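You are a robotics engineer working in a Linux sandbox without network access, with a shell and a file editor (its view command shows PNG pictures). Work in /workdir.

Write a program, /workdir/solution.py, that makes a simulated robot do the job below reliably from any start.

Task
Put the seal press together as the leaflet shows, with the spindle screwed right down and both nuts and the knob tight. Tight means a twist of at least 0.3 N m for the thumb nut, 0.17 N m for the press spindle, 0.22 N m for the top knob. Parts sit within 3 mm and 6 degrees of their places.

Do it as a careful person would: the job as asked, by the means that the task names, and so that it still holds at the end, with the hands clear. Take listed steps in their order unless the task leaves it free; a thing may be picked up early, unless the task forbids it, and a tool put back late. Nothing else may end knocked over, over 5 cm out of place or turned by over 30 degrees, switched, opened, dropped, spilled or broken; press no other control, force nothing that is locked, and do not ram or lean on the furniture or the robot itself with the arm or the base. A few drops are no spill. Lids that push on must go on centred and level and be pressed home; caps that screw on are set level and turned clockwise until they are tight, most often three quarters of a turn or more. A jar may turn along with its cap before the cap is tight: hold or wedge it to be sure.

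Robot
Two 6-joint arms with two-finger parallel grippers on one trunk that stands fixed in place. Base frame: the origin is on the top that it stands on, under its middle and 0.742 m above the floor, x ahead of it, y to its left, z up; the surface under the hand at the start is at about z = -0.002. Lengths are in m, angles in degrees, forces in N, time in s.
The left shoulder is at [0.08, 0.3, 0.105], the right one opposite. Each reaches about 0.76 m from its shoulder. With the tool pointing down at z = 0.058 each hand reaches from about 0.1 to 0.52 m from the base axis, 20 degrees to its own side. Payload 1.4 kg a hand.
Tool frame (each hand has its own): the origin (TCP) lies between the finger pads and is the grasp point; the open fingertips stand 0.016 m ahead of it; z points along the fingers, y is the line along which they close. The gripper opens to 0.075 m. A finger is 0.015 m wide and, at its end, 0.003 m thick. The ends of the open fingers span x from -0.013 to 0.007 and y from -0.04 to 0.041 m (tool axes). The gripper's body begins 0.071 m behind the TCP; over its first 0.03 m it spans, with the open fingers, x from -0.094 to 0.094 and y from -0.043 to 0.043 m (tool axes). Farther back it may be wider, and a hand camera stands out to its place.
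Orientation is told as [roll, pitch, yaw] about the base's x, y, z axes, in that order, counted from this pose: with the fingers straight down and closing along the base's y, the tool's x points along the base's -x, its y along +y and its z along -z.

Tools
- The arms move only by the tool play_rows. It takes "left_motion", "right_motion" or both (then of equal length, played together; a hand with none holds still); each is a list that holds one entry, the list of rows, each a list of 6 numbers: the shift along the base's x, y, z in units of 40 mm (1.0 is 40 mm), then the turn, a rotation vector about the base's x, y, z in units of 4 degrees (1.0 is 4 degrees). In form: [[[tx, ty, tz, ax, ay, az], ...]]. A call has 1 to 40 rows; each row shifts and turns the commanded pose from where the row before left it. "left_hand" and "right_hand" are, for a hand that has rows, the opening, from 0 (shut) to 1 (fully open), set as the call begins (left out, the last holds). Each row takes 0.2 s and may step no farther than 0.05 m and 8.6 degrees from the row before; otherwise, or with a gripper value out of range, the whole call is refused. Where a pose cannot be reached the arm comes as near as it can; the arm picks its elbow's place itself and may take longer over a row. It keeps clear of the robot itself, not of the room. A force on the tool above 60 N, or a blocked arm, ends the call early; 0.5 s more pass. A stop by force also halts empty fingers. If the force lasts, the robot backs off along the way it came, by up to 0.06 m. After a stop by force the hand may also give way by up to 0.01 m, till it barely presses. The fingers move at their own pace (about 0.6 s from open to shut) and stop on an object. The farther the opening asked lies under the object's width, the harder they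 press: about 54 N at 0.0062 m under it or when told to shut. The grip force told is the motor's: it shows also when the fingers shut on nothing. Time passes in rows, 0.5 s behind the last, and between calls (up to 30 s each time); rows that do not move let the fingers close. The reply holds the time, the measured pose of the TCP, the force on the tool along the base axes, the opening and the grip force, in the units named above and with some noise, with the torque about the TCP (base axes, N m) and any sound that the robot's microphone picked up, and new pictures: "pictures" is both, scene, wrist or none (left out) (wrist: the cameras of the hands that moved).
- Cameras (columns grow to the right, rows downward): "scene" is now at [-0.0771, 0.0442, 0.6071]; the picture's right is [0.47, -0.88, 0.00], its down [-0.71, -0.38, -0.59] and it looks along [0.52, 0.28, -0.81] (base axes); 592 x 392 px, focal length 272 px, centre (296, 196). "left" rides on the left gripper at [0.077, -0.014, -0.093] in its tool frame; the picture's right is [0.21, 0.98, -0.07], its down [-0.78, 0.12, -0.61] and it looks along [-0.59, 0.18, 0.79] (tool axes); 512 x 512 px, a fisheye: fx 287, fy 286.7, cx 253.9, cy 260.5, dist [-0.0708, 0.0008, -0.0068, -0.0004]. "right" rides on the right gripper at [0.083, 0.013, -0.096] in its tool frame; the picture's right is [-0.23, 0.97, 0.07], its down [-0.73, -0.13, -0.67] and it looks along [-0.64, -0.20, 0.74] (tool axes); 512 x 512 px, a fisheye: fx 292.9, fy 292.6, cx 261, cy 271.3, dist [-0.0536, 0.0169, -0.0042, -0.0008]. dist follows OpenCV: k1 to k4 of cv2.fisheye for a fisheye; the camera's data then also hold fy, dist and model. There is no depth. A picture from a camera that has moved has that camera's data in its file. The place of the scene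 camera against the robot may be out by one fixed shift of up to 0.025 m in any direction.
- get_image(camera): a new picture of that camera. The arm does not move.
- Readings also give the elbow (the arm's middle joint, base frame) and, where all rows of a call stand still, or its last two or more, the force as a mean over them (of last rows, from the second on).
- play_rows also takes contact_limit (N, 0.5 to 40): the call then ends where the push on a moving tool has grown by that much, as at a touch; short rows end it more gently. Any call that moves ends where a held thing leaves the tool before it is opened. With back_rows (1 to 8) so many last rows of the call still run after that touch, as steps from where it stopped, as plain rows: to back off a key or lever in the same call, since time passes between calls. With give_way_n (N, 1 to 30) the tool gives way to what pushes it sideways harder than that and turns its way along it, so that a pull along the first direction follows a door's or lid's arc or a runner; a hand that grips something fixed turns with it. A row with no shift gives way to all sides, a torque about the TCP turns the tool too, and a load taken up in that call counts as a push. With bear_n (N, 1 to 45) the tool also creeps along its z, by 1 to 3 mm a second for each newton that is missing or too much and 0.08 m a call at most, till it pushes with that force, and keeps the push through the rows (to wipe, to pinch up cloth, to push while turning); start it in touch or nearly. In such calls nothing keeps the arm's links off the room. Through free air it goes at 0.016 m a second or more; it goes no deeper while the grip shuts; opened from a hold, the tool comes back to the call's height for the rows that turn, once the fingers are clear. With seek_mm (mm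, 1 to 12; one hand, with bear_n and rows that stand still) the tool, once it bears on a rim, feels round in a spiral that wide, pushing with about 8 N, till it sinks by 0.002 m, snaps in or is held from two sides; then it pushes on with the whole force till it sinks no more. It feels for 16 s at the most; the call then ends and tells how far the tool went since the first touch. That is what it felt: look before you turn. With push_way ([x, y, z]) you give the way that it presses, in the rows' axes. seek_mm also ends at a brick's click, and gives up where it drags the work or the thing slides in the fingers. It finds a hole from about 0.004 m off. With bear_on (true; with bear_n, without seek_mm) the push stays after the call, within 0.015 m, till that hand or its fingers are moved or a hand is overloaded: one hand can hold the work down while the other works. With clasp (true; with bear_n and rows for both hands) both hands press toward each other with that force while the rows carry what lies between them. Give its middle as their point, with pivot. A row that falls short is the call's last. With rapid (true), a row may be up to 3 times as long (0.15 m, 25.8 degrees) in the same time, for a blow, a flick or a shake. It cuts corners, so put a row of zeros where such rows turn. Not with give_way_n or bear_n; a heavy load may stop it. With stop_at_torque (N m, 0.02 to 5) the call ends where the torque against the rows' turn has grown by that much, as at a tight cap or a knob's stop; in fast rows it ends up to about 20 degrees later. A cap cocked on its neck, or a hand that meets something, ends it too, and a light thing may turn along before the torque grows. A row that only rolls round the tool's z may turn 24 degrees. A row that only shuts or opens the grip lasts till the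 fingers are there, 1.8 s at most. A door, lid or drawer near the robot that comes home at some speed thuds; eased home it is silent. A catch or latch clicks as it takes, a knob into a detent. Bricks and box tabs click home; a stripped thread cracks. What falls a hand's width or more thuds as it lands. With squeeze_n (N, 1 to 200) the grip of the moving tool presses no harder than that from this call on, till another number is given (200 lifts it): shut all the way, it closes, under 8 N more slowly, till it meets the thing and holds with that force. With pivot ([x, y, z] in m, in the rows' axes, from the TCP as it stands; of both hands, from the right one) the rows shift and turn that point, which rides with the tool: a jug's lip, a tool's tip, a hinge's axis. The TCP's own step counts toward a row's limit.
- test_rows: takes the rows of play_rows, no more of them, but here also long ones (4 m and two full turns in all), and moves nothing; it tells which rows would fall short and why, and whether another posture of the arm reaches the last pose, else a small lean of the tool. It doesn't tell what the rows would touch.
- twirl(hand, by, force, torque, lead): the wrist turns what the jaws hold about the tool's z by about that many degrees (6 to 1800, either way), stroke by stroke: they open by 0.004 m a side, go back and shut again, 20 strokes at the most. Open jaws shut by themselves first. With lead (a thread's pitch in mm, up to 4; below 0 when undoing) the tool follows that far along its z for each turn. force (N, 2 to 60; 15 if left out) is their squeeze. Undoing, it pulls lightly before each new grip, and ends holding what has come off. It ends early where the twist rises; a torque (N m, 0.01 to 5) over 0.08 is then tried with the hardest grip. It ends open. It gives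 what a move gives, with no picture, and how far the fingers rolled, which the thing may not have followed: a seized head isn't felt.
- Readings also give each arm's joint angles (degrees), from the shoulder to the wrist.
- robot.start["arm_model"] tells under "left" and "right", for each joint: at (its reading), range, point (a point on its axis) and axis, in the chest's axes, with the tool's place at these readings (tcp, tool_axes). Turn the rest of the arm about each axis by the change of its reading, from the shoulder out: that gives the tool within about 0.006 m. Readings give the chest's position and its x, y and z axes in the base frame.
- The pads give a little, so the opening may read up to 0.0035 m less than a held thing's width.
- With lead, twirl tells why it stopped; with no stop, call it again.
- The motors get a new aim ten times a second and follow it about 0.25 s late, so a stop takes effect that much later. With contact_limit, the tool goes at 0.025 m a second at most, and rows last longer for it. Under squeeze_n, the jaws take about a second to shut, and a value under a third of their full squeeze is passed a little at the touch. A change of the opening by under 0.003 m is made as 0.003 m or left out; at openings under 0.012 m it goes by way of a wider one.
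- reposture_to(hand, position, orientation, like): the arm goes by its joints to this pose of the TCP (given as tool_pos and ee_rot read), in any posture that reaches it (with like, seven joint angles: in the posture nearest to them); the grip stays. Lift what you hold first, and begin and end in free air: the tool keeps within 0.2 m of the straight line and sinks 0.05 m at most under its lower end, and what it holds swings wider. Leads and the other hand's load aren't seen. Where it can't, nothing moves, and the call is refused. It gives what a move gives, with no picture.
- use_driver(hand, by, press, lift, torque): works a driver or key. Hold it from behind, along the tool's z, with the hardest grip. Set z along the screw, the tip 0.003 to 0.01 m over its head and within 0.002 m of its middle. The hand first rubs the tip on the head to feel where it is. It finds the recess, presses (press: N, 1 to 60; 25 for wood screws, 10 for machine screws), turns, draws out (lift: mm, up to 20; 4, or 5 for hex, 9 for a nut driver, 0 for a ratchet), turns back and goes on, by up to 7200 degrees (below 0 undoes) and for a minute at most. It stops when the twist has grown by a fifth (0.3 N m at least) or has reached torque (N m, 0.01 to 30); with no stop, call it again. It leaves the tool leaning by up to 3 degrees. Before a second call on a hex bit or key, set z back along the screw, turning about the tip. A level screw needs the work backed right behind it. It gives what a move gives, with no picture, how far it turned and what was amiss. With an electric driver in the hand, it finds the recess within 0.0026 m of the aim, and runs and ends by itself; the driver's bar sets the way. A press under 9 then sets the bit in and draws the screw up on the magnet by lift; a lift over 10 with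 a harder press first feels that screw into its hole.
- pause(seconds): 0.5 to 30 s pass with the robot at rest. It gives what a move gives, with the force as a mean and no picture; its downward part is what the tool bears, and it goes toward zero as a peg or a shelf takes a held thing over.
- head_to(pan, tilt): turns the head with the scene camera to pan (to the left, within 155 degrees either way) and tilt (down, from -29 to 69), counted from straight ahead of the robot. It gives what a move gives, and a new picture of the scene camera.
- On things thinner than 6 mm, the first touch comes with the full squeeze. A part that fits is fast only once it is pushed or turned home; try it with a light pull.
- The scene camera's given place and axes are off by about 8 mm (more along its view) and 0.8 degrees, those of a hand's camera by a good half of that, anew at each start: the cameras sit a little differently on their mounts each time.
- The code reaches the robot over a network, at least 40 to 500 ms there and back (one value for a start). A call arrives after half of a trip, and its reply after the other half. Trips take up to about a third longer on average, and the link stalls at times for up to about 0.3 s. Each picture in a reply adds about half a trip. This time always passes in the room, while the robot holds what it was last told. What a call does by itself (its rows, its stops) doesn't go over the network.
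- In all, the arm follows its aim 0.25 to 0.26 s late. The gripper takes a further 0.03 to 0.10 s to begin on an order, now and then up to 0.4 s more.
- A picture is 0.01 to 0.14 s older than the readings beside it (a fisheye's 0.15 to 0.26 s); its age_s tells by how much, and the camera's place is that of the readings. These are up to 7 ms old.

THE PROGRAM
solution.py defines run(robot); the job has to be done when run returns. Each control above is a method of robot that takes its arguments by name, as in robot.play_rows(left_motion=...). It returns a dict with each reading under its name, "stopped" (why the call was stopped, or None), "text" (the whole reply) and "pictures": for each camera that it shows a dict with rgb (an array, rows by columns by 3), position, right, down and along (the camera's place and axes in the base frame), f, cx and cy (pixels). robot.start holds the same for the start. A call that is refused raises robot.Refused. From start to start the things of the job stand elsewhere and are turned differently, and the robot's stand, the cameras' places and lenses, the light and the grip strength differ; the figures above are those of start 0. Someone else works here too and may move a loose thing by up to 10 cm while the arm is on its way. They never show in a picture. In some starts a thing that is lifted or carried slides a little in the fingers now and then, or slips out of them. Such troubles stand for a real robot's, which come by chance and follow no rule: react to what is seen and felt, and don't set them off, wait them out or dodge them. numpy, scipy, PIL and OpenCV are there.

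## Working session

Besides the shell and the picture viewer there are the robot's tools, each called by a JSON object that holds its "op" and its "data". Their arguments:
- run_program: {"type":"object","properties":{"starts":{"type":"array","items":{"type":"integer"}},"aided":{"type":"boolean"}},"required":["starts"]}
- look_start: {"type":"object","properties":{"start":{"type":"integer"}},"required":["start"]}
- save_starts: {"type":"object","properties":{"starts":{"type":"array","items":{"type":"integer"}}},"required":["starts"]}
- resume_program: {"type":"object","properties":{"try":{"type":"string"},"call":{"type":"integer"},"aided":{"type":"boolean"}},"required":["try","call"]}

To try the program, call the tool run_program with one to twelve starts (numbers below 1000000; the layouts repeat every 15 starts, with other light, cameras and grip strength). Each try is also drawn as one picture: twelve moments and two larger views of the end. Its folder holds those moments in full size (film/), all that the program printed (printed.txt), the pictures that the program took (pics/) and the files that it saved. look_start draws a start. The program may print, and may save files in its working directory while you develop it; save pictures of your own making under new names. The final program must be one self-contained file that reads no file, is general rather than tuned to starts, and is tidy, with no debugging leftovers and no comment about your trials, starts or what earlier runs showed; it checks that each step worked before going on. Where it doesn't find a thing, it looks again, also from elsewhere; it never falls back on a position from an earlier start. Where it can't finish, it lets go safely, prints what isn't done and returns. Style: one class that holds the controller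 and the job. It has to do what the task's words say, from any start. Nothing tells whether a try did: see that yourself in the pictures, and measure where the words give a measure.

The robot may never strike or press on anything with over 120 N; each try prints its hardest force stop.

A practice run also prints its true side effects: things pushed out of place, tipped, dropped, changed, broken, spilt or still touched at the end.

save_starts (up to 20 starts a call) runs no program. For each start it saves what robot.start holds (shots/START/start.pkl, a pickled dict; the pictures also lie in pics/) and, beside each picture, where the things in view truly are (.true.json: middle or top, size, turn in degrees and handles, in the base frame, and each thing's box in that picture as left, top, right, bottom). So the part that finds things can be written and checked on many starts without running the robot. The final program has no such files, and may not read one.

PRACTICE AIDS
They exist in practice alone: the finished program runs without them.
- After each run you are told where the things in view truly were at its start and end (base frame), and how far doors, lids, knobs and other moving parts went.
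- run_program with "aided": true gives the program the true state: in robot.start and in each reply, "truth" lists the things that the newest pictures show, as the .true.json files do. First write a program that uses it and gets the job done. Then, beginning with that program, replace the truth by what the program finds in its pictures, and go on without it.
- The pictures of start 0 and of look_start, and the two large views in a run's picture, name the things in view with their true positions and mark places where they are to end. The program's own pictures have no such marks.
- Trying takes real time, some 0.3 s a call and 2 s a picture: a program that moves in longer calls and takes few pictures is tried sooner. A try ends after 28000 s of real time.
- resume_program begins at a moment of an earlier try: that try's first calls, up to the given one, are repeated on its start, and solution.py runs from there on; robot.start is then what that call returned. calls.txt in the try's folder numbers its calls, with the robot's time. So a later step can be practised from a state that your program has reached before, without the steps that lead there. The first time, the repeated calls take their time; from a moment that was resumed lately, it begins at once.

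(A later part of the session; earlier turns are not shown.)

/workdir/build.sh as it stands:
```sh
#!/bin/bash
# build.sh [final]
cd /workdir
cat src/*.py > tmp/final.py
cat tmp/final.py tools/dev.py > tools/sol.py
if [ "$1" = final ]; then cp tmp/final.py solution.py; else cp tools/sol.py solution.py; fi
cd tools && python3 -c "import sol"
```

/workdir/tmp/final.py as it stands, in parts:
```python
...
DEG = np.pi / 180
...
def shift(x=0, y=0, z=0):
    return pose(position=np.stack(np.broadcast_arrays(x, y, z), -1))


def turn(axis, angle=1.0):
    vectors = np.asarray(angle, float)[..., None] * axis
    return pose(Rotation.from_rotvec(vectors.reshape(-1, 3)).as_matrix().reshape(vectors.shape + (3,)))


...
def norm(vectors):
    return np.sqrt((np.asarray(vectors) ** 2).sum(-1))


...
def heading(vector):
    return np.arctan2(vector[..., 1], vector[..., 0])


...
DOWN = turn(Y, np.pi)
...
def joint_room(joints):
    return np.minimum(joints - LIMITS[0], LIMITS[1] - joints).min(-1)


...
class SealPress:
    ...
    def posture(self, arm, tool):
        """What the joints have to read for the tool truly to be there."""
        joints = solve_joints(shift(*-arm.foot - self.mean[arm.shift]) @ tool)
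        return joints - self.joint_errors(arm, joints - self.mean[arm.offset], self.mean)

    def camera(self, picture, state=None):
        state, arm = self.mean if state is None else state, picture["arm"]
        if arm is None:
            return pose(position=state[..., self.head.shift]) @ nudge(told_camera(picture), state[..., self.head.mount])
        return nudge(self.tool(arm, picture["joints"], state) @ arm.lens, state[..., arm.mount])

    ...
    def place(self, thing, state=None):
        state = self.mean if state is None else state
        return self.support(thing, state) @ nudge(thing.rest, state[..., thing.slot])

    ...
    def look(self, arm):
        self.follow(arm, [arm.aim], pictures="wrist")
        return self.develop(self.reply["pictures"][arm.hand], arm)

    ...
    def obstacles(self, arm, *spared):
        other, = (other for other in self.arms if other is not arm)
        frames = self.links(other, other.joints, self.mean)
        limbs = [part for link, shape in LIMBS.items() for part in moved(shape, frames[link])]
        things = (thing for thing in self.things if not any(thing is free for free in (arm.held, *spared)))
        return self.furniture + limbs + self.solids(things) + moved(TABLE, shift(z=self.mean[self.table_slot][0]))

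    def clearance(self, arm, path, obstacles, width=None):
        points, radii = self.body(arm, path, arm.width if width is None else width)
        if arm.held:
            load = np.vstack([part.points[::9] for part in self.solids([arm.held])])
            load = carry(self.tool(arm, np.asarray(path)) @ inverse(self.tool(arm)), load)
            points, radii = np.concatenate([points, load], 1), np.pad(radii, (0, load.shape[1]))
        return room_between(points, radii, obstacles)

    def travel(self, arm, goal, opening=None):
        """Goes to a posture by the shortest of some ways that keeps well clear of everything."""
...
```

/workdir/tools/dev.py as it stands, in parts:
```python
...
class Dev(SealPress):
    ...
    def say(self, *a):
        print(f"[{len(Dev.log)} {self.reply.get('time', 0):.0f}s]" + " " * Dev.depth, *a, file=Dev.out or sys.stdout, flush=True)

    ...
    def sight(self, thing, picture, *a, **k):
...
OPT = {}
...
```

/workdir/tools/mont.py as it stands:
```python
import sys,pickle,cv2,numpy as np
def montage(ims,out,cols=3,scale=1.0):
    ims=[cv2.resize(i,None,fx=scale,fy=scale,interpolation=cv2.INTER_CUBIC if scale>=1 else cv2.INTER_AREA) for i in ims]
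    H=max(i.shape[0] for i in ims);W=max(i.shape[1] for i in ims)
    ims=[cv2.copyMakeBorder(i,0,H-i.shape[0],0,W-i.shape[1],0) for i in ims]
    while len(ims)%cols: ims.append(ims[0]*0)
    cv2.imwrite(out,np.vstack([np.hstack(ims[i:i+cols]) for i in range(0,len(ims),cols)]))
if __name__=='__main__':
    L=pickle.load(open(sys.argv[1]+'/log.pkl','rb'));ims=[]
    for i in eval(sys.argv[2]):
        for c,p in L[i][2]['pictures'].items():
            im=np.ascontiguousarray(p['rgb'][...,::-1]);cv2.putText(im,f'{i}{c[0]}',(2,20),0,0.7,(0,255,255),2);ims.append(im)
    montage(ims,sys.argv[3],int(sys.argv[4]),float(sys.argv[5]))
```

```bash
cd /workdir && cat src/70_job.py tools/dev.py tools/opt.py
```

```text
    # ------------------------------------------------------------ viewpoints

    def view(self, arm, point, height, roll=0, tilt=0):
        """A picture of a point from about that height above it, with the hand turned about so."""
        bearing = heading(point - arm.foot)
        rolls, tilts, backs, ups = np.array(list(product(np.arange(-100, 101, 25) * DEG, np.arange(0, 46, 15) * DEG,
                                                         (-0.04, 0, 0.05, 0.1, 0.2), (0, 0.04)))).T
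        frames = shift(*point) @ shift(z=height + ups) @ turn(Z, bearing) @ shift(-backs)
        tools = frames @ turn(Y, -tilts) @ turn(Z, rolls) @ DOWN
        postures = self.posture(arm, tools)
        sights = unit(carry(inverse(tools), [point])[:, 0] - arm.lens[:3, 3])
        cost = (np.abs(rolls - roll) + np.abs(tilts - tilt) + 4 * np.abs(backs) + 5 * ups
                + 8 * np.maximum(norm(sights - unit(np.array([-0.3, 0, 1]))) - 0.2, 0))
        cost[joint_room(postures) < 2 * DEG] = np.inf
        order = np.argsort(cost)[:min(100, np.isfinite(cost).sum())]
        margin = 0.02 if arm.trained else 0.035
        clear = order[self.clearance(arm, postures[order], self.obstacles(arm), FULL_OPENING) > margin] if len(order) else []
        if not len(clear):
            raise RuntimeError("no place to look from")
        self.travel(arm, postures[clear[0]], None if arm.held else FULL_OPENING)
        return self.look(arm)

    def sight_all(self, picture, reach=0.3):
        eye = self.camera(picture)[:3, 3]
        return [thing for thing in self.things if norm(self.place(thing)[:3, 3] - eye) < reach + 0.15 * (thing is self.base)
                and self.sight(thing, picture)]

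    def train(self, arm):
        """Learns an arm's errors from views of the base."""
        for roll, tilt in ((0, 0), (-75, 0), (-50, 30), (25, 30), (75, 0)):
            picture = self.view(arm, self.place(self.base)[:3, 3], 0.16, roll * DEG, tilt * DEG)
            self.sight_fingers(picture)
            self.sight_all(picture)
        arm.trained = True

    # ------------------------------------------------------------ taking a part

    def grasps(self, thing):
        """Poses of the tool on a part, in the part's axes, and how far each is tilted."""
        spins = np.arange(24) * 15 if thing.kind in ROUND else (0, 180)
        spots = (-28, 28) if thing.kind == "fly arm" else (0,)
        spot, spin, tilt = np.array(list(product(spots, spins, (0, 8, 16, 24, 32, 38)))).T
        grips = shift(spot * self.mm, 0, (PARTS[thing.kind].grip - 15) * self.mm + 0.015 * np.cos(tilt * DEG) + 0.005 * np.sin(tilt * DEG))
        return grips @ turn(Z, spin * DEG) @ turn(Y, -tilt * DEG) @ DOWN, tilt

    def rate(self, arm, tools, width, lift, *spared):
        """A cost for each pose at which to grip or let go, coming from that far above."""
        low, high = self.posture(arm, tools), self.posture(arm, shift(z=lift) @ tools)
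        slack = np.minimum(joint_room(low), joint_room(high))
        cost = np.where(slack > 0, np.abs(low[:, 5]) + np.maximum(4 - slack / DEG, 0) / 2, np.inf)
        good = np.flatnonzero(slack > 0)
        if len(good):
            *obstacles, table = self.obstacles(arm, *spared)
            room = np.minimum(self.clearance(arm, low[good], obstacles, width), self.clearance(arm, high[good], obstacles, width))
            cost[good] += np.where(room > 0, np.maximum(0.012 - room, 0) / 0.003, np.inf)
            cost[good] += np.where(self.clearance(arm, low[good], [table], width) > -0.002, 0, np.inf)
        return cost

    def seats(self, kind, x):
        spins = np.arange(24) * 15 if kind in ROUND else np.array([0, 180])
        return self.place(self.base) @ shift(x * self.mm, 0, PARTS[kind].seat * self.mm) @ turn(Z, spins * DEG)

    def rate_seats(self, thing, seats, grasp):
        part, tools = PARTS[thing.kind], seats @ grasp
        cost = self.rate(self.worker, tools, part.width * self.mm + 0.01, (part.mouth - part.seat) * self.mm + 0.012, thing)
        return cost + 12 * norm((inverse(self.place(self.base)) @ tools @ self.worker.lens)[:, :2, 3])

    def choose_grasp(self, thing, x):
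        arm, width = self.worker, PARTS[thing.kind].width * self.mm + 0.014
        grasps, tilts = self.grasps(thing)
        cost = self.rate(arm, self.place(thing) @ grasps, width, 0.04, thing) + tilts / 8
        for index in np.argsort(cost)[:np.isfinite(cost).sum()]:
            if np.isfinite(self.rate_seats(thing, self.seats(thing.kind, x), grasps[index]).min()):
                return grasps[index]
        return None

    def take(self, arm, thing, grasp):
        part = PARTS[thing.kind]
        self.travel(arm, self.posture(arm, shift(z=0.04) @ self.place(thing) @ grasp), FULL_OPENING)
        for height in (0.035, 0.022):
            self.settle(arm, shift(z=height) @ self.place(thing) @ grasp)
            if not self.sight(thing, self.look(arm)):
                return False
        self.grip(arm, part.width * self.mm + 0.014)
        self.slide(arm, self.place(thing) @ grasp, 0.15)
        place = self.place(thing)
        self.grip(arm, 0, part.squeeze)
        if abs(arm.width + 0.0015 - part.width * self.mm) > 0.004:
            return False
        hold = inverse(self.tool(arm)) @ place
        along = grasp[:3, :3].T @ Z
        spin = np.arctan2(hold[0, 2], -hold[2, 2]) - np.arctan2(along[0], -along[2])
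        hold = pose((turn(Y, -spin) @ inverse(grasp))[:3, :3], hold[:3, 3] * [1, 0, 1])
        arm.held = thing
        self.expect(thing, self.tool(arm) @ hold, (0.8, 0.8, 0.8, 0.6, 0.6, 0.6))
        self.rise(arm, 0.04)
        return self.sight(thing, self.look(arm))

    # ------------------------------------------------------------ fitting a part

    def hand_for(self, arm, place):
        """The pose of the tool that puts what it holds there."""
        return place @ inverse(self.place(arm.held)) @ self.tool(arm)

    def hover(self, arm, spot, tolerance=0.4 * MM):
        """Brings the held part to a pose given in the base's axes, by the hand's camera."""
        for _ in range(4):
            self.settle(arm, self.hand_for(arm, self.place(self.base) @ spot))
            self.sight_all(self.look(arm), 0.22)
            miss = gap(self.place(self.base) @ spot, self.place(arm.held))
            if norm(miss[:2]) + (0 if arm.held.kind in ROUND else 0.03 * abs(miss[5])) < tolerance:
                break

    def height(self, thing):
        return (inverse(self.place(self.base)) @ self.place(thing))[2, 3]

    def lower(self, arm, height, stride=0.08):
        """Aims the held part straight down at a height over the base's foot, and tells how far it stays above."""
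        aim = self.tool(arm, arm.aim)
        lead = aim[2, 3] - self.tool(arm)[2, 3]
        self.slide(arm, shift(z=height - self.height(arm.held) - lead) @ aim, stride)
        return self.height(arm.held) - height

    def let_go(self, arm, fitted, lift=0.04):
        thing, place = arm.held, self.place(arm.held)
        self.grip(arm, arm.width + 0.012)
        arm.held, thing.fitted = None, fitted
        self.expect(thing, place, (1.5, 1.5, 1.5, 1, 1, 1))
        self.rise(arm, lift)

    def fit(self, thing, x):
        arm, part = self.worker, PARTS[thing.kind]
        seats = self.seats(thing.kind, x)
        arm.held, grasp = None, inverse(self.place(thing)) @ self.tool(arm)
        seat = inverse(self.place(self.base)) @ seats[self.rate_seats(thing, seats, grasp).argmin()]
        arm.held = thing

        def at(height):
            return shift(z=height - seat[2, 3]) @ seat
        mouth = part.mouth * self.mm
        self.travel(arm, self.posture(arm, self.hand_for(arm, self.place(self.base) @ at(mouth + 0.012))))
        gates = {"sleeve": (107.6, 82.9), "plate": (93.3, 68.6)}.get(thing.kind, (part.mouth,))
        self.hover(arm, at(mouth + 0.010), 2 * MM)
        for attempt in range(5):
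            self.hover(arm, at(gates[-1] * self.mm + 0.006))
            if self.lower(arm, gates[-1] * self.mm - 0.006) < 0.003:
                break
            self.rise(arm, 0.012)
        self.lower(arm, seat[2, 3], 0.15)
        self.lower(arm, seat[2, 3] - 0.005)
        self.let_go(arm, True, mouth - seat[2, 3] + 0.012)
        self.sight_all(self.look(arm))

    def step(self, kind, x):
        thing = min((thing for thing in self.things if thing.kind == kind and not thing.fitted),
                    key=lambda thing: norm(self.place(thing)[:3, 3] - self.place(self.base)[:3, 3]))
        self.sight_all(self.view(self.worker, self.place(thing)[:3, 3], 0.1))
        grasp = self.choose_grasp(thing, x)
        if grasp is None or not self.take(self.worker, thing, grasp):
            raise RuntimeError("no grasp")
        self.fit(thing, x)

    def work(self):
        if self.base is None:
            self.survey()
        for step in STEPS[len(self.done):]:
            self.step(*step)
            self.done.append(step)


def run(robot):
    SealPress(robot).work()


# ================================================================ development only
import glob, json, os, pickle, sys, time, traceback
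np.set_printoptions(suppress=True, linewidth=200, precision=2)
NAMES = {"counter die": "die", "spring sleeve": "sleeve", "die plate": "plate", "press bridge": "bridge", "thumb nut": "nut",
         "press spindle": "spindle", "fly arm": "fly arm", "top knob": "knob", "spindle block": "block"}
U6 = np.array([MM] * 3 + [DEG] * 3)


class Dev(SealPress):
    out, log, depth = None, [], 0

    def say(self, *a):
        print(f"[{len(Dev.log)} {self.reply.get('time', 0):.0f}s]" + " " * Dev.depth, *a, file=Dev.out or sys.stdout, flush=True)

    def call(self, name, **k):
        super().call(name, **k)
        r = self.reply
        Dev.log.append((name, k, r))
        if r["stopped"]:
            self.say("STOPPED", name, r["stopped"])
        extra = [l for l in r["text"].split("\n") if l.split(":")[0] not in self.robot.start["text"] and "joints allow" not in l and "mean force" not in l]
        if extra:
            self.say("TEXT", extra)
        if os.path.exists("/workdir/STOP"):
            raise KeyboardInterrupt

    def truth_of(self, thing):
        T = [t for t in self.reply.get("truth") or [] if NAMES.get(t["name"]) == thing.kind]
        if not T:
            return ""
        top = max(p.corners[:, 2].max() for p in SHAPES[thing.kind]) * self.size
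        c = carry(self.place(thing), [0, 0, top / 2])
        t = min(T, key=lambda t: norm(t["centre"] - c))
        return f"err {((c - t['centre']) / MM).round(1)} true {t['centre']} yaw {t['yaw']} tilt {t['tilt']}"

    def match(self, picture, shape, view, free, around=()):
        self.last_prior = view(self.mean)
        self.last_fit = super().match(picture, shape, view, free, around)
        return self.last_fit

    def sight_fingers(self, picture):
        super().sight_fingers(picture)
        self.say("fingers", self.last_fit and round(self.last_fit.score, 2), round(self.surprise), self.mean[picture["arm"].mount] / U6)

    def sight(self, thing, picture, *a, **k):
        self.surprise, self.last_fit = -1, None
        ok = super().sight(thing, picture, *a, **k)
        f = self.last_fit
        if f is not None:
            held = any(a.held is thing for a in self.arms)
            self.reply.setdefault("fits", []).append(dict(kind=thing.kind, ok=ok, frame=f.frame, prior=self.last_prior, score=f.score, pixels=f.pixels,
                                                          support=f.support / f.length, held=held, size=self.size, fitted=thing.fitted,
                                                          camera=picture["arm"].hand if picture["arm"] else "scene", eye=self.camera(picture)))
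            self.say("see", thing.kind, "held" * held, "OK" if ok else "no", f"sc {f.score:.2f} sh {f.shown:.2f} len {f.length.sum():.0f} d {norm(f.frame[:3, 3]):.2f} chi {self.surprise:.0f}",
                     (gap(self.last_prior, f.frame) / U6).round(1), self.truth_of(thing))
        return ok

    def status(self, thing, label=""):
        arm = self.worker
        T = inverse(self.place(self.base)) @ self.place(thing)
        self.say(label, f"w {arm.width / MM:.1f} F {self.reply[arm.hand + '_force']} M {self.reply[arm.hand + '_ft_torque']}",
                 f"part {(T[:3, 3] / self.mm).round(1)} lag {((arm.aim - arm.joints) / DEG).round(1)} roll {arm.joints[5] / DEG:.0f}", self.truth_of(thing).split("true")[-1])

    def report(self):
        m = self.mean
        B = self.place(self.base)
        self.say("k", round(self.size, 4), "table", m[self.table_slot] / MM, "base", B[:3, 3] / MM, round(heading(B[:, 0]) / DEG, 2))
        for a in self.arms:
            if a.trained:
                self.say(a.hand, "off", m[a.offset] / DEG, "shift", m[a.shift] / MM, "give", m[a.give][1:5] / DEG, "play", m[a.play] / DEG, "mount", m[a.mount] / U6)

    def mark(self, label):
        state = {k: v for k, v in self.__dict__.items() if k not in ("robot", "reply", "last_fit")}
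        key = (self.reply["time"], self.reply["left_tool_pos"], self.reply["right_tool_pos"])
        pickle.dump((key, state), open(f"mark_{len(Dev.log):04d}_{label}.pkl", "wb"))
        self.say("=== MARK", label, f"cpu {time.process_time():.0f} wall {time.time() - Dev.t0:.0f}")

    def resume(self):
        r = self.robot.start
        best = []
        for p in glob.glob("/workdir/runs/*/mark_*.pkl"):
            key, state = pickle.load(open(p, "rb"))
            best.append((abs(key[0] - r["time"]) * 1e-4 + norm(np.r_[key[1], key[2]] - np.r_[r["left_tool_pos"], r["right_tool_pos"]]), p))
        e, p = min(best)
        self.say("resumed", p, e)
        self.__dict__.update(pickle.load(open(p, "rb"))[1])
        return p

    def step(self, kind, x):
        self.mark(kind.replace(" ", ""))
        self.report()
        if len(self.done) >= OPT.get("steps", 99):
            raise KeyboardInterrupt
        return super().step(kind, x)

    def survey(self):
        if not OPT.get("cheat"):
            return super().survey()
        s = int(os.getcwd().split("start")[-1].split("_")[0]) % 15
        seen = {}
        for q in (s, s + 15):
            for c in ("scene", "left", "right"):
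                for t in json.load(open(f"/workdir/shots/{q}/pics/000_{c}.true.json"))["things"]:
                    if not any(u["name"] == t["name"] and norm(np.subtract(u["centre"], t["centre"])) < 0.01 for u in seen.values()):
                        seen[len(seen)] = t
        W = pickle.load(open("/workdir/tmp/bases.pkl", "rb"))[s]
        self.base = self.new_thing("base", shift(W[0, 3], W[1, 3], -0.003) @ turn(Z, heading(W[:, 0])), (20, 20, 0, 0, 0, 3))
        self.sight(self.base, self.develop(self.reply["pictures"]["scene"]))
        for t in seen.values():
            if t["name"] == "leaflet":
                l, w, h = np.array(t["size"]) / MM
                F = shift(*t["centre"][:2]) @ turn(Z, t["yaw"] * DEG)
                self.furniture += moved([box("x", l, w, 0, h, spacing=50), box("x", 3000, 100, 0, 1000, 0, w / 2 + 55, 500)], F)
            else:
                P = shift(*t["centre"][:2], -0.003 + (0.0055 if t["name"] == "press spindle" else 0)) @ turn(Z, t["yaw"] * DEG)
                self.new_thing(NAMES[t["name"]], P, (4, 4, 0.3, 0.3, 0.3, 3))
        self.worker = min(self.arms, key=lambda arm: norm(arm.foot - W[:3, 3]))
        other, = (a for a in self.arms if a is not self.worker)
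        self.travel(other, np.array([np.sign(other.foot[1]) * 30, -25, 118, 80, 0, 0]) * DEG)
        self.train(self.worker)


def traced(name):
    inner = getattr(Dev, name)

    def outer(self, *a, **k):
        def short(v):
            if isinstance(v, Record):
                return getattr(v, "hand", None) or getattr(v, "kind", "rec")
            if isinstance(v, np.ndarray):
                return str((v[:3, 3] / MM).round(1)) if v.shape == (4, 4) else str((v / DEG).round()) if v.shape == (6,) else str(v.round(3)) if v.size < 6 else f"arr{v.shape}"
            if isinstance(v, (list, tuple)):
                return "(" + ",".join(map(short, v[:4])) + ")"
            return "pic" if isinstance(v, dict) else f"{v:.4f}" if isinstance(v, float) else "fn" if callable(v) else str(v)
        self.say(">", name, *map(short, a), *(f"{n}={short(v)}" for n, v in k.items()))
        Dev.depth += 1
        try:
            result = inner(self, *a, **k)
        finally:
            Dev.depth -= 1
        arm = next((v for v in a if isinstance(v, Record) and hasattr(v, "hand")), self.worker)
        info = ""
        if arm:
            info = f"w {arm.width / MM:.1f} F {self.reply[arm.hand + '_force']} M {self.reply[arm.hand + '_ft_torque']} tcp {(self.tool(arm)[:3, 3] / MM).round(1)}"
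            if arm.held:
                T = inverse(self.place(self.base)) @ self.place(arm.held)
                info += f" part {(T[:3, 3] / self.mm).round(1)} tilt {(T[:2, 2] / DEG).round(1)} yaw {heading(T[:, 0]) / DEG:.1f}"
        self.say("<", name, short(result), info)
        return result
    setattr(Dev, name, outer)


OPT = {}
exec(open("/workdir/tools/opt.py").read())
for _name in OPT.get("trace", "").split():
    if hasattr(Dev, _name):
        traced(_name)


def run(robot):
    Dev.out, Dev.t0 = open("dev.txt", "w"), time.time()
    job = Dev.__new__(Dev)
    job.robot, job.reply = robot, robot.start
    try:
        if robot.start["time"] > 1:
            job.resume()
        else:
            job.__init__(robot)
        if "experiment" in OPT:
            OPT["experiment"](job)
        else:
            job.work()
    except BaseException:
        job.say(traceback.format_exc())
        print(traceback.format_exc()[-300:])
    job.mark("end")
    for name, k, r in [("start", {}, robot.start)] + Dev.log:
        for p in r["pictures"].values():
            if "rgb" in p:
                p["png"] = cv2.imencode(".png", p.pop("rgb"))[1]
    pickle.dump([("start", {}, robot.start)] + Dev.log, open("log.pkl", "wb"))
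def about(job, arm, centre, angle, drop=0, stride=1.0):
    start = job.tool(arm, arm.aim); part = np.linspace(0, 1, int(abs(angle) / (6 * DEG)) + 3)[1:]
    tools = shift(*centre) @ shift(z=-drop * part) @ turn(Z, angle * part) @ shift(*-centre) @ start
    return spread_rows([arm.aim, *job.posture(arm, tools)], stride)

def exp(job):
    arm = job.worker
    thing = min((t for t in job.things if t.kind == "nut"), key=lambda t: norm(job.place(t)[:3, 3] - job.place(job.base)[:3, 3]))
    job.sight_all(job.view(arm, job.place(thing)[:3, 3], 0.1))
    job.take(arm, thing, job.choose_grasp(thing, -62))
    seats = job.seats("nut", -62) @ shift(z=.015)
    Q = job.posture(arm, job.hand_for(arm, seats)); i = np.abs(Q[:, 5] + 85 * DEG).argmin()
    spot = inverse(job.place(job.base)) @ seats[i]
    job.travel(arm, Q[i]); job.hover(arm, spot @ shift(z=-.003), .6 * MM)
    job.mark("hover")
    for h in (110, 108, 106, 104, 102):
        left = job.lower(arm, h * job.mm); job.status(thing, f"h{h}")
        if left > .002: break
    job.mark("touch")
    c = seats[i][:3, 3]
    for stroke in range(5):
        for _ in range(4):
            job.follow(arm, about(job, arm, c, -45 * DEG, .00015)); job.status(thing, "turn")
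            if abs(job.reply[arm.hand + "_ft_torque"][2]) > .5: return job.look(arm)
        job.look(arm)
        job.grip(arm, arm.width + .012); job.status(thing, "open")
        job.follow(arm, about(job, arm, c, 180 * DEG)); job.status(thing, "back")
        job.grip(arm, 0); job.status(thing, "shut")
OPT.update(cheat=True, experiment=exp, trace="take hover")
```

```bash
cd /workdir && cat tools/show.py tools/vis.py tools/fb.py tools/mock.py; cat runs/008_start6/dev.txt | cut -c1-200 | tail -30
```

```text
# show.py run "[ids]" [zoom=1] [crop x,y,w,h or -] [cols] [overlay=1]
import sys,pickle,cv2,numpy as np,glob
from mont import montage
def load(run):
    L=pickle.load(open(glob.glob(f'/workdir/runs/{run}*/log.pkl')[0] if not glob.glob(f'/workdir/runs/{run}/log.pkl') else f'/workdir/runs/{run}/log.pkl','rb'))
    return L
def rgb(p):
    if 'rgb' not in p:p['rgb']=cv2.imdecode(p['png'],1)
    return p['rgb']
def draw(r,c,z=1,box=None,overlay=True):
    p=r['pictures'][c];im=np.ascontiguousarray(rgb(p)[...,::-1]);x,y,w,h=box or (0,0,im.shape[1],im.shape[0])
    im=cv2.resize(im[y:y+h,x:x+w],None,fx=z,fy=z,interpolation=cv2.INTER_CUBIC);im=(255*(im/255.)**0.75).astype(np.uint8)
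    for f in r.get('fits',[]) if overlay else []:
        if f['camera']!=c:continue
        for uv,s in zip(f['pixels'],f['support']):
            u,v=((uv-[x,y]+.5)*z-.5).round().astype(int);cv2.circle(im,(int(u),int(v)),int(z>1.5),(0,255,0) if s>.5 and f['ok'] else (0,255,255) if s>.5 else (255,0,255),-1)
    return im
if __name__=='__main__':
    a=sys.argv+[None]*6;L=load(a[1]);ims=[]
    for i in eval(a[2]):
        for c in L[i][2]['pictures']:
            im=draw(L[i][2],c,float(a[3] or 1),eval(a[4]) if a[4] and a[4]!='-' else None,a[6]!='0');cv2.putText(im,f'{i}{c[0]}',(2,20),0,0.7,(0,255,255),2);ims.append(im)
    montage(ims,'/workdir/tmp/a.png',int(a[5] or 3))
from lib import *
from types import SimpleNamespace as NS
from scipy.spatial import ConvexHull
def solid(paint,corners):
    corners=np.asarray(corners,float)/1000
    hull=ConvexHull(corners,qhull_options='Qt C-1e-9')
    planes,face=np.unique(hull.equations.round(7),axis=0,return_inverse=True)
    marks=[]
    for i,(tri,nb) in enumerate(zip(hull.simplices,hull.neighbors)):
        for j,o in enumerate(nb):
            if face[i]<face[o]:
                a,b=corners[np.delete(tri,j)];n=int(np.linalg.norm(b-a)/0.0022)+1
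                marks+=[[*(a+(b-a)*(t+.5)/n),*((b-a)/n),face[i],face[o]] for t in range(n)]
    marks=np.array(marks)
    return NS(paint=paint,corners=corners,planes=planes,points=marks[:,:3],runs=marks[:,3:6],faces=marks[:,6:].astype(int))
def lathe(paint,profile,x=0,y=0,n=24):
    a=np.arange(n)*2*np.pi/n;g=2/(1+np.cos(np.pi/n))
    return solid(paint,[[x+g*r*np.cos(t),y+g*r*np.sin(t),z] for r,z in profile for t in a])
def box(paint,l,w,z0,z1,x=0,y=0):
    return solid(paint,[[x+a*l/2,y+b*w/2,z] for a in(-1,1) for b in(-1,1) for z in(z0,z1)])
def disc(paint,r,z,x=0,n=24): return lathe(paint,[(r,z-.05),(r,z+.05)],x,n=n)
def cast(shape,eye,dirs):
    depth=np.full(len(dirs),np.inf);which=np.full(len(dirs),-1)
    for i,s in enumerate(shape):
        mid=s.corners.mean(0);v=mid-eye;rad2=((s.corners-mid)**2).sum(1).max()
        near=np.flatnonzero(v@v-(dirs@v)**2<rad2)
        slope=dirs[near]@s.planes[:,:3].T+1e-12
        t=-(s.planes[:,:3]@eye+s.planes[:,3])/slope
        a=np.where(slope<0,t,0).max(1);b=np.where(slope>0,t,np.inf).min(1)
        hit=(a<b)&(a<depth[near]);depth[near[hit]]=a[hit];which[near[hit]]=i
    return depth,which
def outline(shape,eye):
    P=[];D=[];O=[];S=[]
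    for i,s in enumerate(shape):
        front=s.planes[:,:3]@eye+s.planes[:,3]>0
        k=front[s.faces[:,0]]!=front[s.faces[:,1]]
        p=s.points[k];o=np.cross(s.runs[k],p-eye);o*=np.sign(((p-s.corners.mean(0))*o).sum(1))[:,None]
        P.append(p);D.append(s.runs[k]);O.append(o/(np.linalg.norm(o,axis=1,keepdims=True)+1e-15));S.append(np.full(len(p),i))
    P,D,O,S=map(np.concatenate,(P,D,O,S))
    v=P+0.0004*O-eye;far=np.linalg.norm(v,axis=1)
    depth,which=cast(shape,eye,v/far[:,None])
    paints=np.array([s.paint for s in shape]+[''])
    flat=np.array([np.ptp(s.corners[:,2])<2e-4 for s in shape])
    k=(depth>far-0.0012)&(paints[which]!=paints[S])
    v=P-0.0002*O-eye;far=np.linalg.norm(v,axis=1)
    k&=cast(shape,eye,v/far[:,None])[1]==S
    return P[k],D[k],O[k],S[k],which[k]
def sample(img,uv):
    uv=np.asarray(uv,np.float32)
    return cv2.remap(img,uv[...,0],uv[...,1],cv2.INTER_LINEAR,borderMode=cv2.BORDER_REPLICATE)
GAMMA=1.0
def prep(p):
    if 'img' not in p:
        p['lin']=cv2.GaussianBlur((p['rgb'].astype(np.float32)/160)**2.2,(0,0),0.7);p['img']=160*p['lin']**(1/2.2)
        h,w=p['rgb'].shape[:2];m=np.zeros((h,w),np.uint8);m[3:-3,3:-3]=1
        if p.get('model')=='fisheye':
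            y,x=np.mgrid[:h,:w];r=np.hypot(x-p['cx'],y-p['cy']).astype(int)
            lit=np.bincount(r.ravel(),(p['img'].max(2)>25).ravel())/np.maximum(np.bincount(r.ravel()),1)
            m[r>np.flatnonzero(lit>0.3).max()-5]=0
        p['free']=m
    return p
def nudge(T,d): return T@pose(rv(d[3:6]),d[:3])
def gap(A,B):
    D=inv(A)@B;return np.r_[D[:3,3],rlog(D[:3,:3])]
def match(p,shape,T,reach,free):
    P,D,O,S,Bk=outline(shape,inv(T)[:3,3])
    X=app(T,P);uv=proj(p,X);run=proj(p,app(T,P+D/2))-proj(p,app(T,P-D/2));length=np.linalg.norm(run,axis=1)+1e-9
    n=np.c_[run[:,1],-run[:,0]]/length[:,None]
    px=((proj(p,app(T,P+1e-4*O))-uv)*n).sum(1)*1e4;n*=np.sign(px)[:,None];px=np.abs(px)
    k=(sample(free,uv[None])[0]>0)&(length>0.3)&(X[:,2]>0.01) if len(uv) else np.zeros(0,bool)
    m=NS(P=P[k],O=O[k],S=S[k],B=Bk[k],uv=uv[k],n=n[k],px=px[k],length=np.minimum(length[k],4))
    if k.sum()<4: return None
    t=np.arange(-np.ceil(reach)-1.5,np.ceil(reach)+1.6,0.5)
    at=m.uv[:,None]+t[:,None]*m.n[:,None];tg=np.c_[-m.n[:,1],m.n[:,0]][:,None]
    prof=(sample(p['lin'],at-tg)+sample(p['lin'],at)+sample(p['lin'],at+tg))/3
    g=np.linalg.norm(prof[:,2:]-prof[:,:-2],axis=2);c=g[:,1:-1];t=t[2:-2]
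    prof=160*np.sqrt(prof+0.01);st=np.linalg.norm(prof[:,3:-1]-prof[:,1:-3],axis=2)
    score=np.where((c>=g[:,:-2])&(c>g[:,2:])&(sample(free,at)[:,2:-2]>0),st**0.7*np.exp(-(t/reach)**2),0)
    j=score.argmax(1);i=np.arange(len(j));a,b,c=g[i,j],g[i,j+1],g[i,j+2]
    m.off=t[j]+0.25*(a-c)/np.minimum(a-2*b+c,-1e-6)*(score.max(1)>0);m.strength=st[i,j]*(score.max(1)>0)
    m.w=m.length/3*np.clip((m.strength-3)/12,0,1)
    m.J=np.c_[m.O,np.cross(m.P,m.O)]*m.px[:,None]
    return m
def fit(p,shape,T,sig,reaches=(10,6,4,2.5,2,2),free=None,prior=None):
    prep(p);free=p['free'] if free is None else free;prior=T if prior is None else prior
    W=np.diag(1/np.array(sig,float)**2);m=None
    for reach in reaches:
        m=match(p,shape,T,reach,free)
        if m is None: return None
        d=np.zeros(6);e=gap(prior,T)
        for s in np.linspace(reach/2,max(reach/6,.45),5):
            w=m.w/(1+((m.off-m.J@d)/s)**2/2)**2/max(s,.6)**2
            H=m.J.T@(m.J*w[:,None]);d=np.linalg.solve(H+W,m.J.T@(w*m.off)-W@e)
        T=nudge(T,d);m.res=m.off-m.J@d
    m.T=T;m.H=H;m.wr=w;m.score=(m.w*3*np.exp(-m.res**2/2)).sum()/m.length.sum()
    return m
def draw(p,ms,z=3,box=None,pad=15):
    ms=[m for m in ms if m is not None]
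    if box is None:
        uv=np.vstack([m.uv for m in ms]);lo=np.maximum(uv.min(0)-pad,0).astype(int);hi=(uv.max(0)+pad).astype(int)
    else: lo,hi=np.array(box[:2]),np.array(box[2:])
    im=cv2.resize(np.ascontiguousarray(p['rgb'][lo[1]:hi[1],lo[0]:hi[0],::-1]),None,fx=z,fy=z,interpolation=cv2.INTER_CUBIC)
    im=(255*(im/255.)**0.7).astype(np.uint8)
    for m in ms:
        for i,u in enumerate(m.uv):
            ok=abs(getattr(m,'res',m.off)[i])<0.8 and m.w[i]>0.1*m.length[i]
            cv2.circle(im,tuple((((u-lo+.5)*z-.5)*8).astype(int).tolist()),9,(0,255,0) if ok else (255,0,255),-1,cv2.LINE_AA,3)
    return im
def moved(s,T):
    n=s.planes[:,:3]@T[:3,:3].T
    return NS(paint=s.paint,corners=app(T,s.corners),planes=np.c_[n,s.planes[:,3]-n@T[:3,3]],points=app(T,s.points),runs=s.runs@T[:3,:3].T,faces=s.faces)
def fit_shape(make,par,views,free_names,its=6,sig=(.01,.01,.01,.1,.1,.1),pw=2.0,adapt=lambda sh,v:sh):
    """views: list of [pic,T,free,sig,prior]"""
    par=dict(par);p0=dict(par)
    for it in range(its):
        sh0=make(**par);n=len(free_names);alts0=[make(**{**par,k:par[k]+0.2}) for k in free_names]
        H=np.eye(n)/pw**2;g=np.array([p0[k]-par[k] for k in free_names])/pw**2;ms=[]
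        for v in views:
            sh=adapt(sh0,v);alts=[adapt(a,v) for a in alts0]
            sg=v[3] if len(v)>3 else sig;pr=v[4] if len(v)>4 else None
            m=fit(v[0],sh,v[1],sg,(9,6,4) if it<2 else (4,3) if it<its//2 else (2.5,2),v[2],pr);ms.append(m)
            if m is None: continue
            v[1]=m.T;Js=np.zeros((len(m.P),n))
            for si in np.unique(m.S):
                k=m.S==si;C=sh[si].corners
                h=np.einsum('ncj,nj->nc',C[None]-m.P[k][:,None],m.O[k]);dd=np.linalg.norm(C[None]-m.P[k][:,None],axis=2)
                w=(h>-1e-7)/(dd+1e-6);w/=w.sum(1,keepdims=True)+1e-12
                for j,al in enumerate(alts): Js[k,j]=((w@(al[si].corners-C))*m.O[k]).sum(1)*m.px[k]/0.2
            w=m.w/(1+(m.res/(3 if it<2 else 1.5 if it<its//2 else .6))**2)/.36
            A=m.J.T@(m.J*w[:,None])+np.diag(1/np.array(sg)**2);Bm=Js.T@(m.J*w[:,None]);K=Bm@np.linalg.inv(A)
            e=np.zeros(6) if pr is None else gap(pr,m.T)/np.array(sg)**2
            H+=Js.T@(Js*w[:,None])-K@Bm.T;g+=Js.T@(w*m.res)-K@(m.J.T@(w*m.res)-e)
        d=np.linalg.solve(H,g)
        for k,x in zip(free_names,d): par[k]+=x
    print({k:(round(float(par[k]),2),round(float(s),2)) for k,s in zip(free_names,np.sqrt(np.diag(np.linalg.inv(H))))})
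    return par,ms
from shapes import *
import json
par=dict(a=107,b=43,h=12,bx=96.7,by=31.6,bh=15,br=5.3,px=61,zt=104,zs=80,ro=27.6,ri=20.3,zr=18,rp=6.85,rs=3.9)
sh=mk_base(**par);out={}
for s in [0,1,2,3,5,6,7,8,9,10,11,12,13,14]:
    d=pickle.load(open(f'../shots/{s}/start.pkl','rb'));p=prep(d['pictures']['scene'])
    g=p['img'].mean(2);ring=(g>1.6*cv2.erode(g,np.ones((7,7))))&(cv2.medianBlur(g.astype(np.uint8),15)<70)
    best=None
    X,Y=np.meshgrid(np.arange(.2,.5,.003),np.arange(-.4,.4,.003));C=np.c_[X.ravel(),Y.ravel(),X.ravel()*0+.014];a=np.arange(16)*np.pi/8;U=np.c_[np.cos(a),np.sin(a),0*a];Ti=inv(cam_pose(p))
    f=lambda r:np.log(sample(g,proj(p,app(Ti,C[:,None]+r*U)))+10)
    sc=np.percentile(f(.024)-np.maximum(f(.014),f(.034)),30,axis=1);c=C[sc.argmax()]
    for yaw in range(0,180,12):
        m=fit(p,sh,Ti@pose(rz(np.radians(yaw)),c-[0,0,.018]),[.01,.01,.01,.003,.003,.2],(5,3,2))
        if best is None or m.score>best.score:best=m
    W=cam_pose(p)@best.T;out[s]=W;c=W[:3,3]
    print(s,c.round(3),round(np.degrees(np.arctan2(W[1,0],W[0,0]))),round(best.score,2),'rL %.2f rR %.2f'%(np.hypot(c[0]-.06,c[1]-.3),np.hypot(c[0]-.06,c[1]+.3)))
pickle.dump(out,open('../tmp/bases.pkl','wb'))
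# dry run without physics or pictures: catches coding errors and shows planning results
import sys,os,pickle,copy
from sol import *
import sol
class Mock:
    class Refused(Exception):pass
    def __init__(s,n):
        s.start=pickle.load(open(f'/workdir/shots/{n}/start.pkl','rb'));s.T={h:told_tool(s.start,h) for h in HANDS};s.w={h:.075 for h in HANDS};s.t=0;s.job=None
    def play_rows(s,**k):
        for h in HANDS:
            for r in k.get(h+'_motion',[[]])[0]:
                r=np.array(r);assert k.get('rapid') or norm(r[:3])<=1.25 and norm(r[3:])<=2.15
                s.T[h]=pose(turn(r[3:]*4*DEG)[:3,:3]@s.T[h][:3,:3],s.T[h][:3,3]+r[:3]*.04);s.t+=.2
            if h+'_hand' in k:
                s.w[h]=k[h+'_hand']*.075
                if s.w[h]==0:
                    a=s.job.arms[HANDS.index(h)];t=min((t for t in s.job.things if t.kind in PARTS),key=lambda t:norm(s.job.place(t)[:3,3]+[0,0,PARTS[t.kind].grip*MM]-s.job.tool(a)[:3,3]));s.w[h]=PARTS[t.kind].width*s.job.mm-.001
        s.t+=.7;r=dict(s.start,time=s.t)
        for h in HANDS:
            r[h+'_tool_pos']=s.T[h][:3,3].tolist();r[h+'_ee_rot']=Rotation.from_matrix((s.T[h]@DOWN)[:3,:3]).as_euler('xyz',degrees=True).tolist();r[h+'_grip_width']=s.w[h]
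        return r
class Blind(Dev):
    def sight(s,*a,**k):return True
    def sight_fingers(s,p):pass
    def mark(s,l):s.say('MARK',l,time.process_time())
if __name__=='__main__':
    n=int(sys.argv[1]);os.makedirs(f'/tmp/m_start{n}',exist_ok=True);os.chdir(f'/tmp/m_start{n}')
    m=Mock(n);j=m.job=Blind(m);OPT['cheat']=True;j.work()
[0 297s] resumed /workdir/runs/006_start6/mark_0182_end.pkl 0.0004242640687119145
[2 300s] see base  OK sc 0.89 sh 0.55 len 377 d 0.26 chi 4 [ 0.7  0.7 -1.8 -0.1 -0.2  0.1] 
[2 300s] see sleeve  OK sc 0.75 sh 1.00 len 60 d 0.21 chi 0 [ 0.2  0.1  0.3  0.  -0.1  0. ] err [1.  1.1 2.7] true [0.262, 0.133, 0.03] yaw 73.0 tilt 0
[2 300s] see plate  OK sc 0.97 sh 0.50 len 137 d 0.22 chi 2 [ 0.8 -0.5  1.2  0.7 -0.5 -0.1] err [1.2 1.8 3.1] true [0.262, 0.192, 0.049] yaw -91.0 tilt 0
[2 300s] see bridge  OK sc 0.82 sh 0.23 len 153 d 0.20 chi 1 [-0.5  0.5 -0.4  0.2  0.3 -0.1] err [1.  1.2 3.3] true [0.263, 0.193, 0.084] yaw 89.0 tilt 0
[2 300s] see fly arm  OK sc 0.52 sh 0.89 len 276 d 0.29 chi 3 [-1.1  0.3 -0.4  0.1  0.1 -0.1] err [0.5 1.3 4.2] true [0.37, 0.152, 0.006] yaw 125.0 tilt 0
[2 300s] see nut  OK sc 0.68 sh 1.00 len 111 d 0.23 chi 2 [-1.3 -0.5  0.5 -0.   0.  -0.9] err [-1.7 -5.1  4.4] true [0.132, -0.017, 0.001] yaw -54.0 tilt 0
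[2 300s] see nut  OK sc 0.71 sh 1.00 len 119 d 0.22 chi 11 [-1.7 -1.9 -0.6 -0.1  0.1  0.4] err [ 1.6 -2.5  4.4] true [0.246, 0.011, 0.001] yaw 98.0 tilt 0
[2 300s] see spindle  no sc 0.39 sh 1.00 len 108 d 0.26 chi -1 [ 5.5  0.   0.8 -0.1 -0.   0.7] err [0. 0. 5.] true [0.325, -0.035, 0.03] yaw -30.0 tilt 0
[2 300s] see block  OK sc 0.79 sh 0.81 len 218 d 0.26 chi 28 [ 3.   0.9  0.8 -0.3  0.2 -0.2] err [-0.6  0.8  4.7] true [0.325, -0.035, 0.01] yaw -55.0 tilt 0
[2 300s] > take left nut [ 0.   0.  17.4]
[5 305s]  see nut  no sc 0.50 sh 1.00 len 152 d 0.17 chi -1 [ 0.4 -0.4 -1.   0.  -0.2  0.2] err [ 1.7 -2.3  4.5] true [0.246, 0.011, 0.001] yaw 98.0 tilt 0
[5 305s] < take False w 75.0 F [0.7, 0.3, 1.0] M [0.06, 0.05, -0.04] tcp [247.7   8.7  50.5]
[5 305s] Traceback (most recent call last):
  File "solution.py", line 1077, in run
    OPT["experiment"](job)
    ~~~~~~~~~~~~~~~~~^^^^^
  File "<string>", line 12, in exp
  File "solution.py", line 836, in hand_for
    return place @ inverse(self.place(arm.held)) @ self.tool(arm)
                           ~~~~~~~~~~^^^^^^^^^^
  File "solution.py", line 538, in place
    return self.support(thing, state) @ nudge(thing.rest, state[..., thing.slot])
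                                              ^^^^^^^^^^
AttributeError: 'NoneType' object has no attribute 'rest'

[5 305s] === MARK end cpu 1 wall 7
```

```bash
cd /workdir && python tools/show.py 008_start6 "[2,5]" 1.6 - 2 0; ls start0/pics runs/008_start6
```

```text
runs/008_start6:
calls.txt
dev.txt
film
film.png
log.pkl
mark_0005_end.pkl
pics
printed.txt
solution.py

start0/pics:
000_left.json
000_left.png
000_right.json
000_right.png
000_scene.json
000_scene.png
```

View /workdir/tmp/a.png

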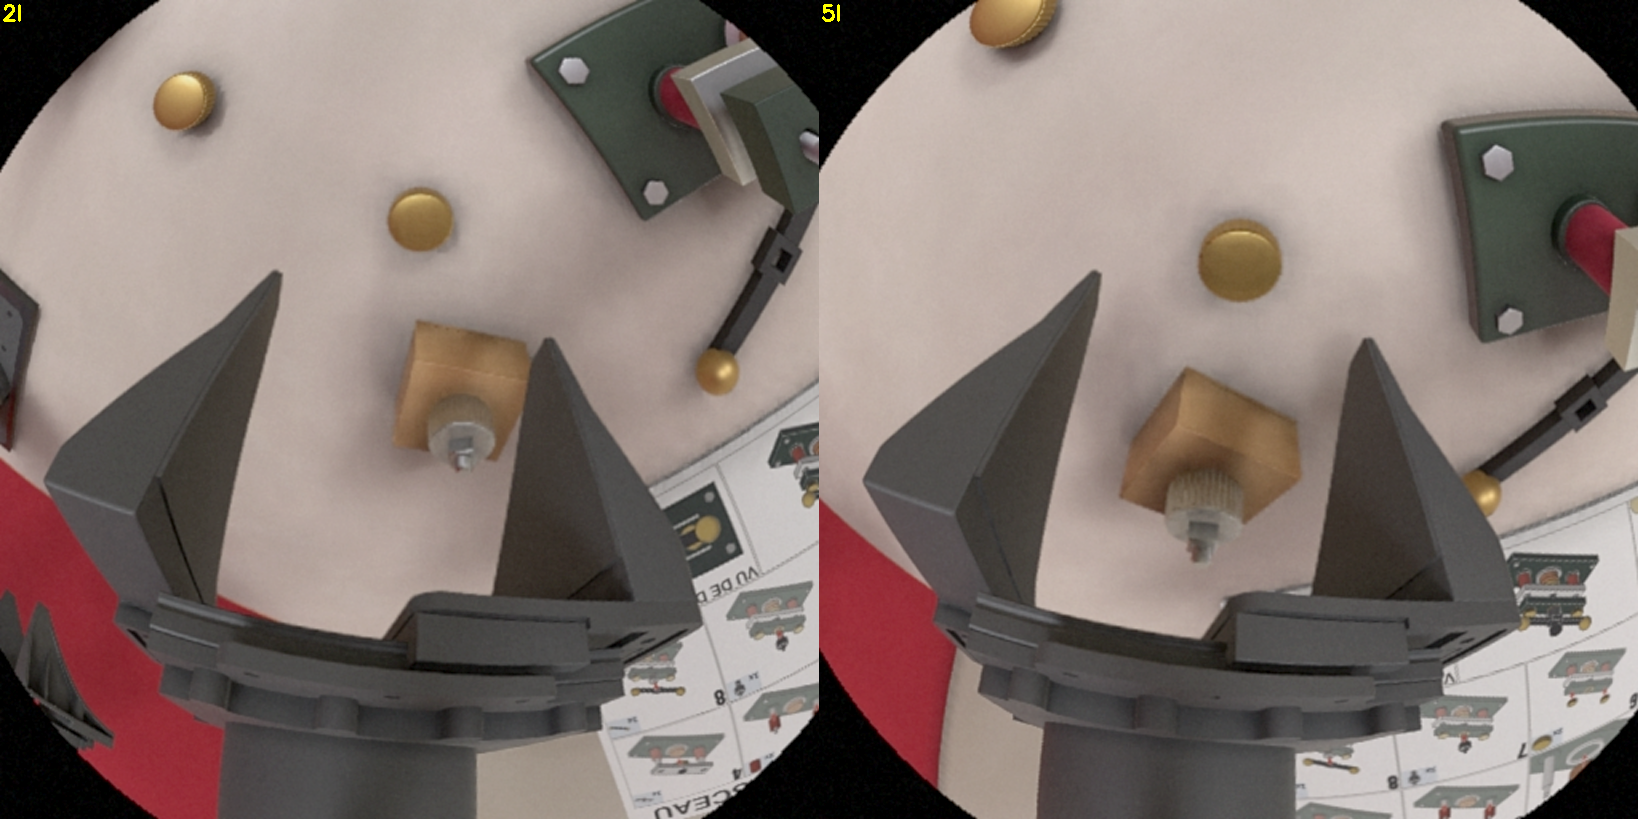

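```bash
cd /workdir && cp tools/opt.py tmp/opt_nut.py && cat > tools/opt.py <<'EOF'
def exp(job):
    arm = job.worker
    for kind, top in (("nut", .016), ("spindle", .07), ("fly arm", .027), ("knob", .028)):
        thing = min((t for t in job.things if t.kind == kind), key=lambda t: norm(job.place(t)[:3, 3] - job.place(job.base)[:3, 3]))
        p = job.place(thing)[:3, 3]
        b = heading(p - arm.foot)
        for spin, tilt, up, back in ((0, 0, .035, .02), (70, 0, .035, .03), (-70, 0, .035, .03), (0, 30, .04, .04), (50, 25, .04, .04), (-50, 25, .04, .04), (0, 40, .025, .06)):
            T = shift(*p) @ shift(z=top + up) @ turn(Z, b + spin * DEG) @ shift(-back) @ turn(Y, -tilt * DEG) @ DOWN
            q = job.posture(arm, T)
            room = job.clearance(arm, [q], job.obstacles(arm))[0]
            job.say("VIEW", kind, spin, tilt, joint_room(q) / DEG, room)
            if joint_room(q) > 0 and room > .008:
                try:
                    job.travel(arm, q)
                except RuntimeError as e:
                    job.say(e); continue
                pic = job.look(arm)
                job.sight(job.base, pic)
                job.reply["view"] = dict(kind=kind, eye=job.camera(pic), place=job.place(thing), size=job.size, free=cv2.imencode(".png", pic["free"])[1])
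OPT.update(cheat=True, experiment=exp, trace="")
EOF
./build.sh
```

```text
(no output)
```

{"op": "resume_program", "data": {"try": "006_start6", "call": 182, "aided": true}}

```text
start 6: the program ran to its end; ended at 381 s after 36 calls; force stops 0; side effects: none; picture: runs/009_start6/film.png
truly, at the start (base frame, m): counter die middle [0.391, 0.502, 0.002], turned -108.0 degrees; spring sleeve middle [0.128, 0.117, 0.009], turned 46.0 degrees; spring sleeve middle [0.246, -0.142, 0.009], turned 171.0 degrees; die plate middle [0.119, 0.528, 0.009], turned 140.0 degrees; press bridge middle [0.198, 0.405, 0.004], turned 167.0 degrees; fly arm middle [0.37, 0.152, 0.006], turned 125.0 degrees; thumb nut middle [0.132, -0.017, 0.001], turned -54.0 degrees; thumb nut middle [0.246, 0.011, 0.001], turned 98.0 degrees; press spindle middle [0.325, -0.035, 0.03], turned -30.0 degrees; top knob middle [0.396, 0.306, 0.006], turned 93.0 degrees; leaflet middle [0.599, 0.12, 0.135], turned -88.0 degrees; spindle block middle [0.325, -0.035, 0.01], turned -55.0 degrees
truly, at the end (base frame, m): counter die middle [0.262, 0.191, 0.017], turned -151.0 degrees; spring sleeve middle [0.263, 0.251, 0.03], turned -33.0 degrees; die plate middle [0.262, 0.192, 0.049], turned -91.0 degrees; press bridge middle [0.263, 0.193, 0.084], turned 89.0 degrees; fly arm middle [0.37, 0.152, 0.006], turned 125.0 degrees; thumb nut middle [0.132, -0.017, 0.001], turned -54.0 degrees; thumb nut middle [0.246, 0.011, 0.001], turned 98.0 degrees; press spindle middle [0.325, -0.035, 0.03], turned -30.0 degrees; top knob middle [0.396, 0.306, 0.006], turned 93.0 degrees; leaflet middle [0.599, 0.12, 0.135], turned -88.0 degrees; spindle block middle [0.325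, -0.035, 0.01], turned -55.0 degrees
```

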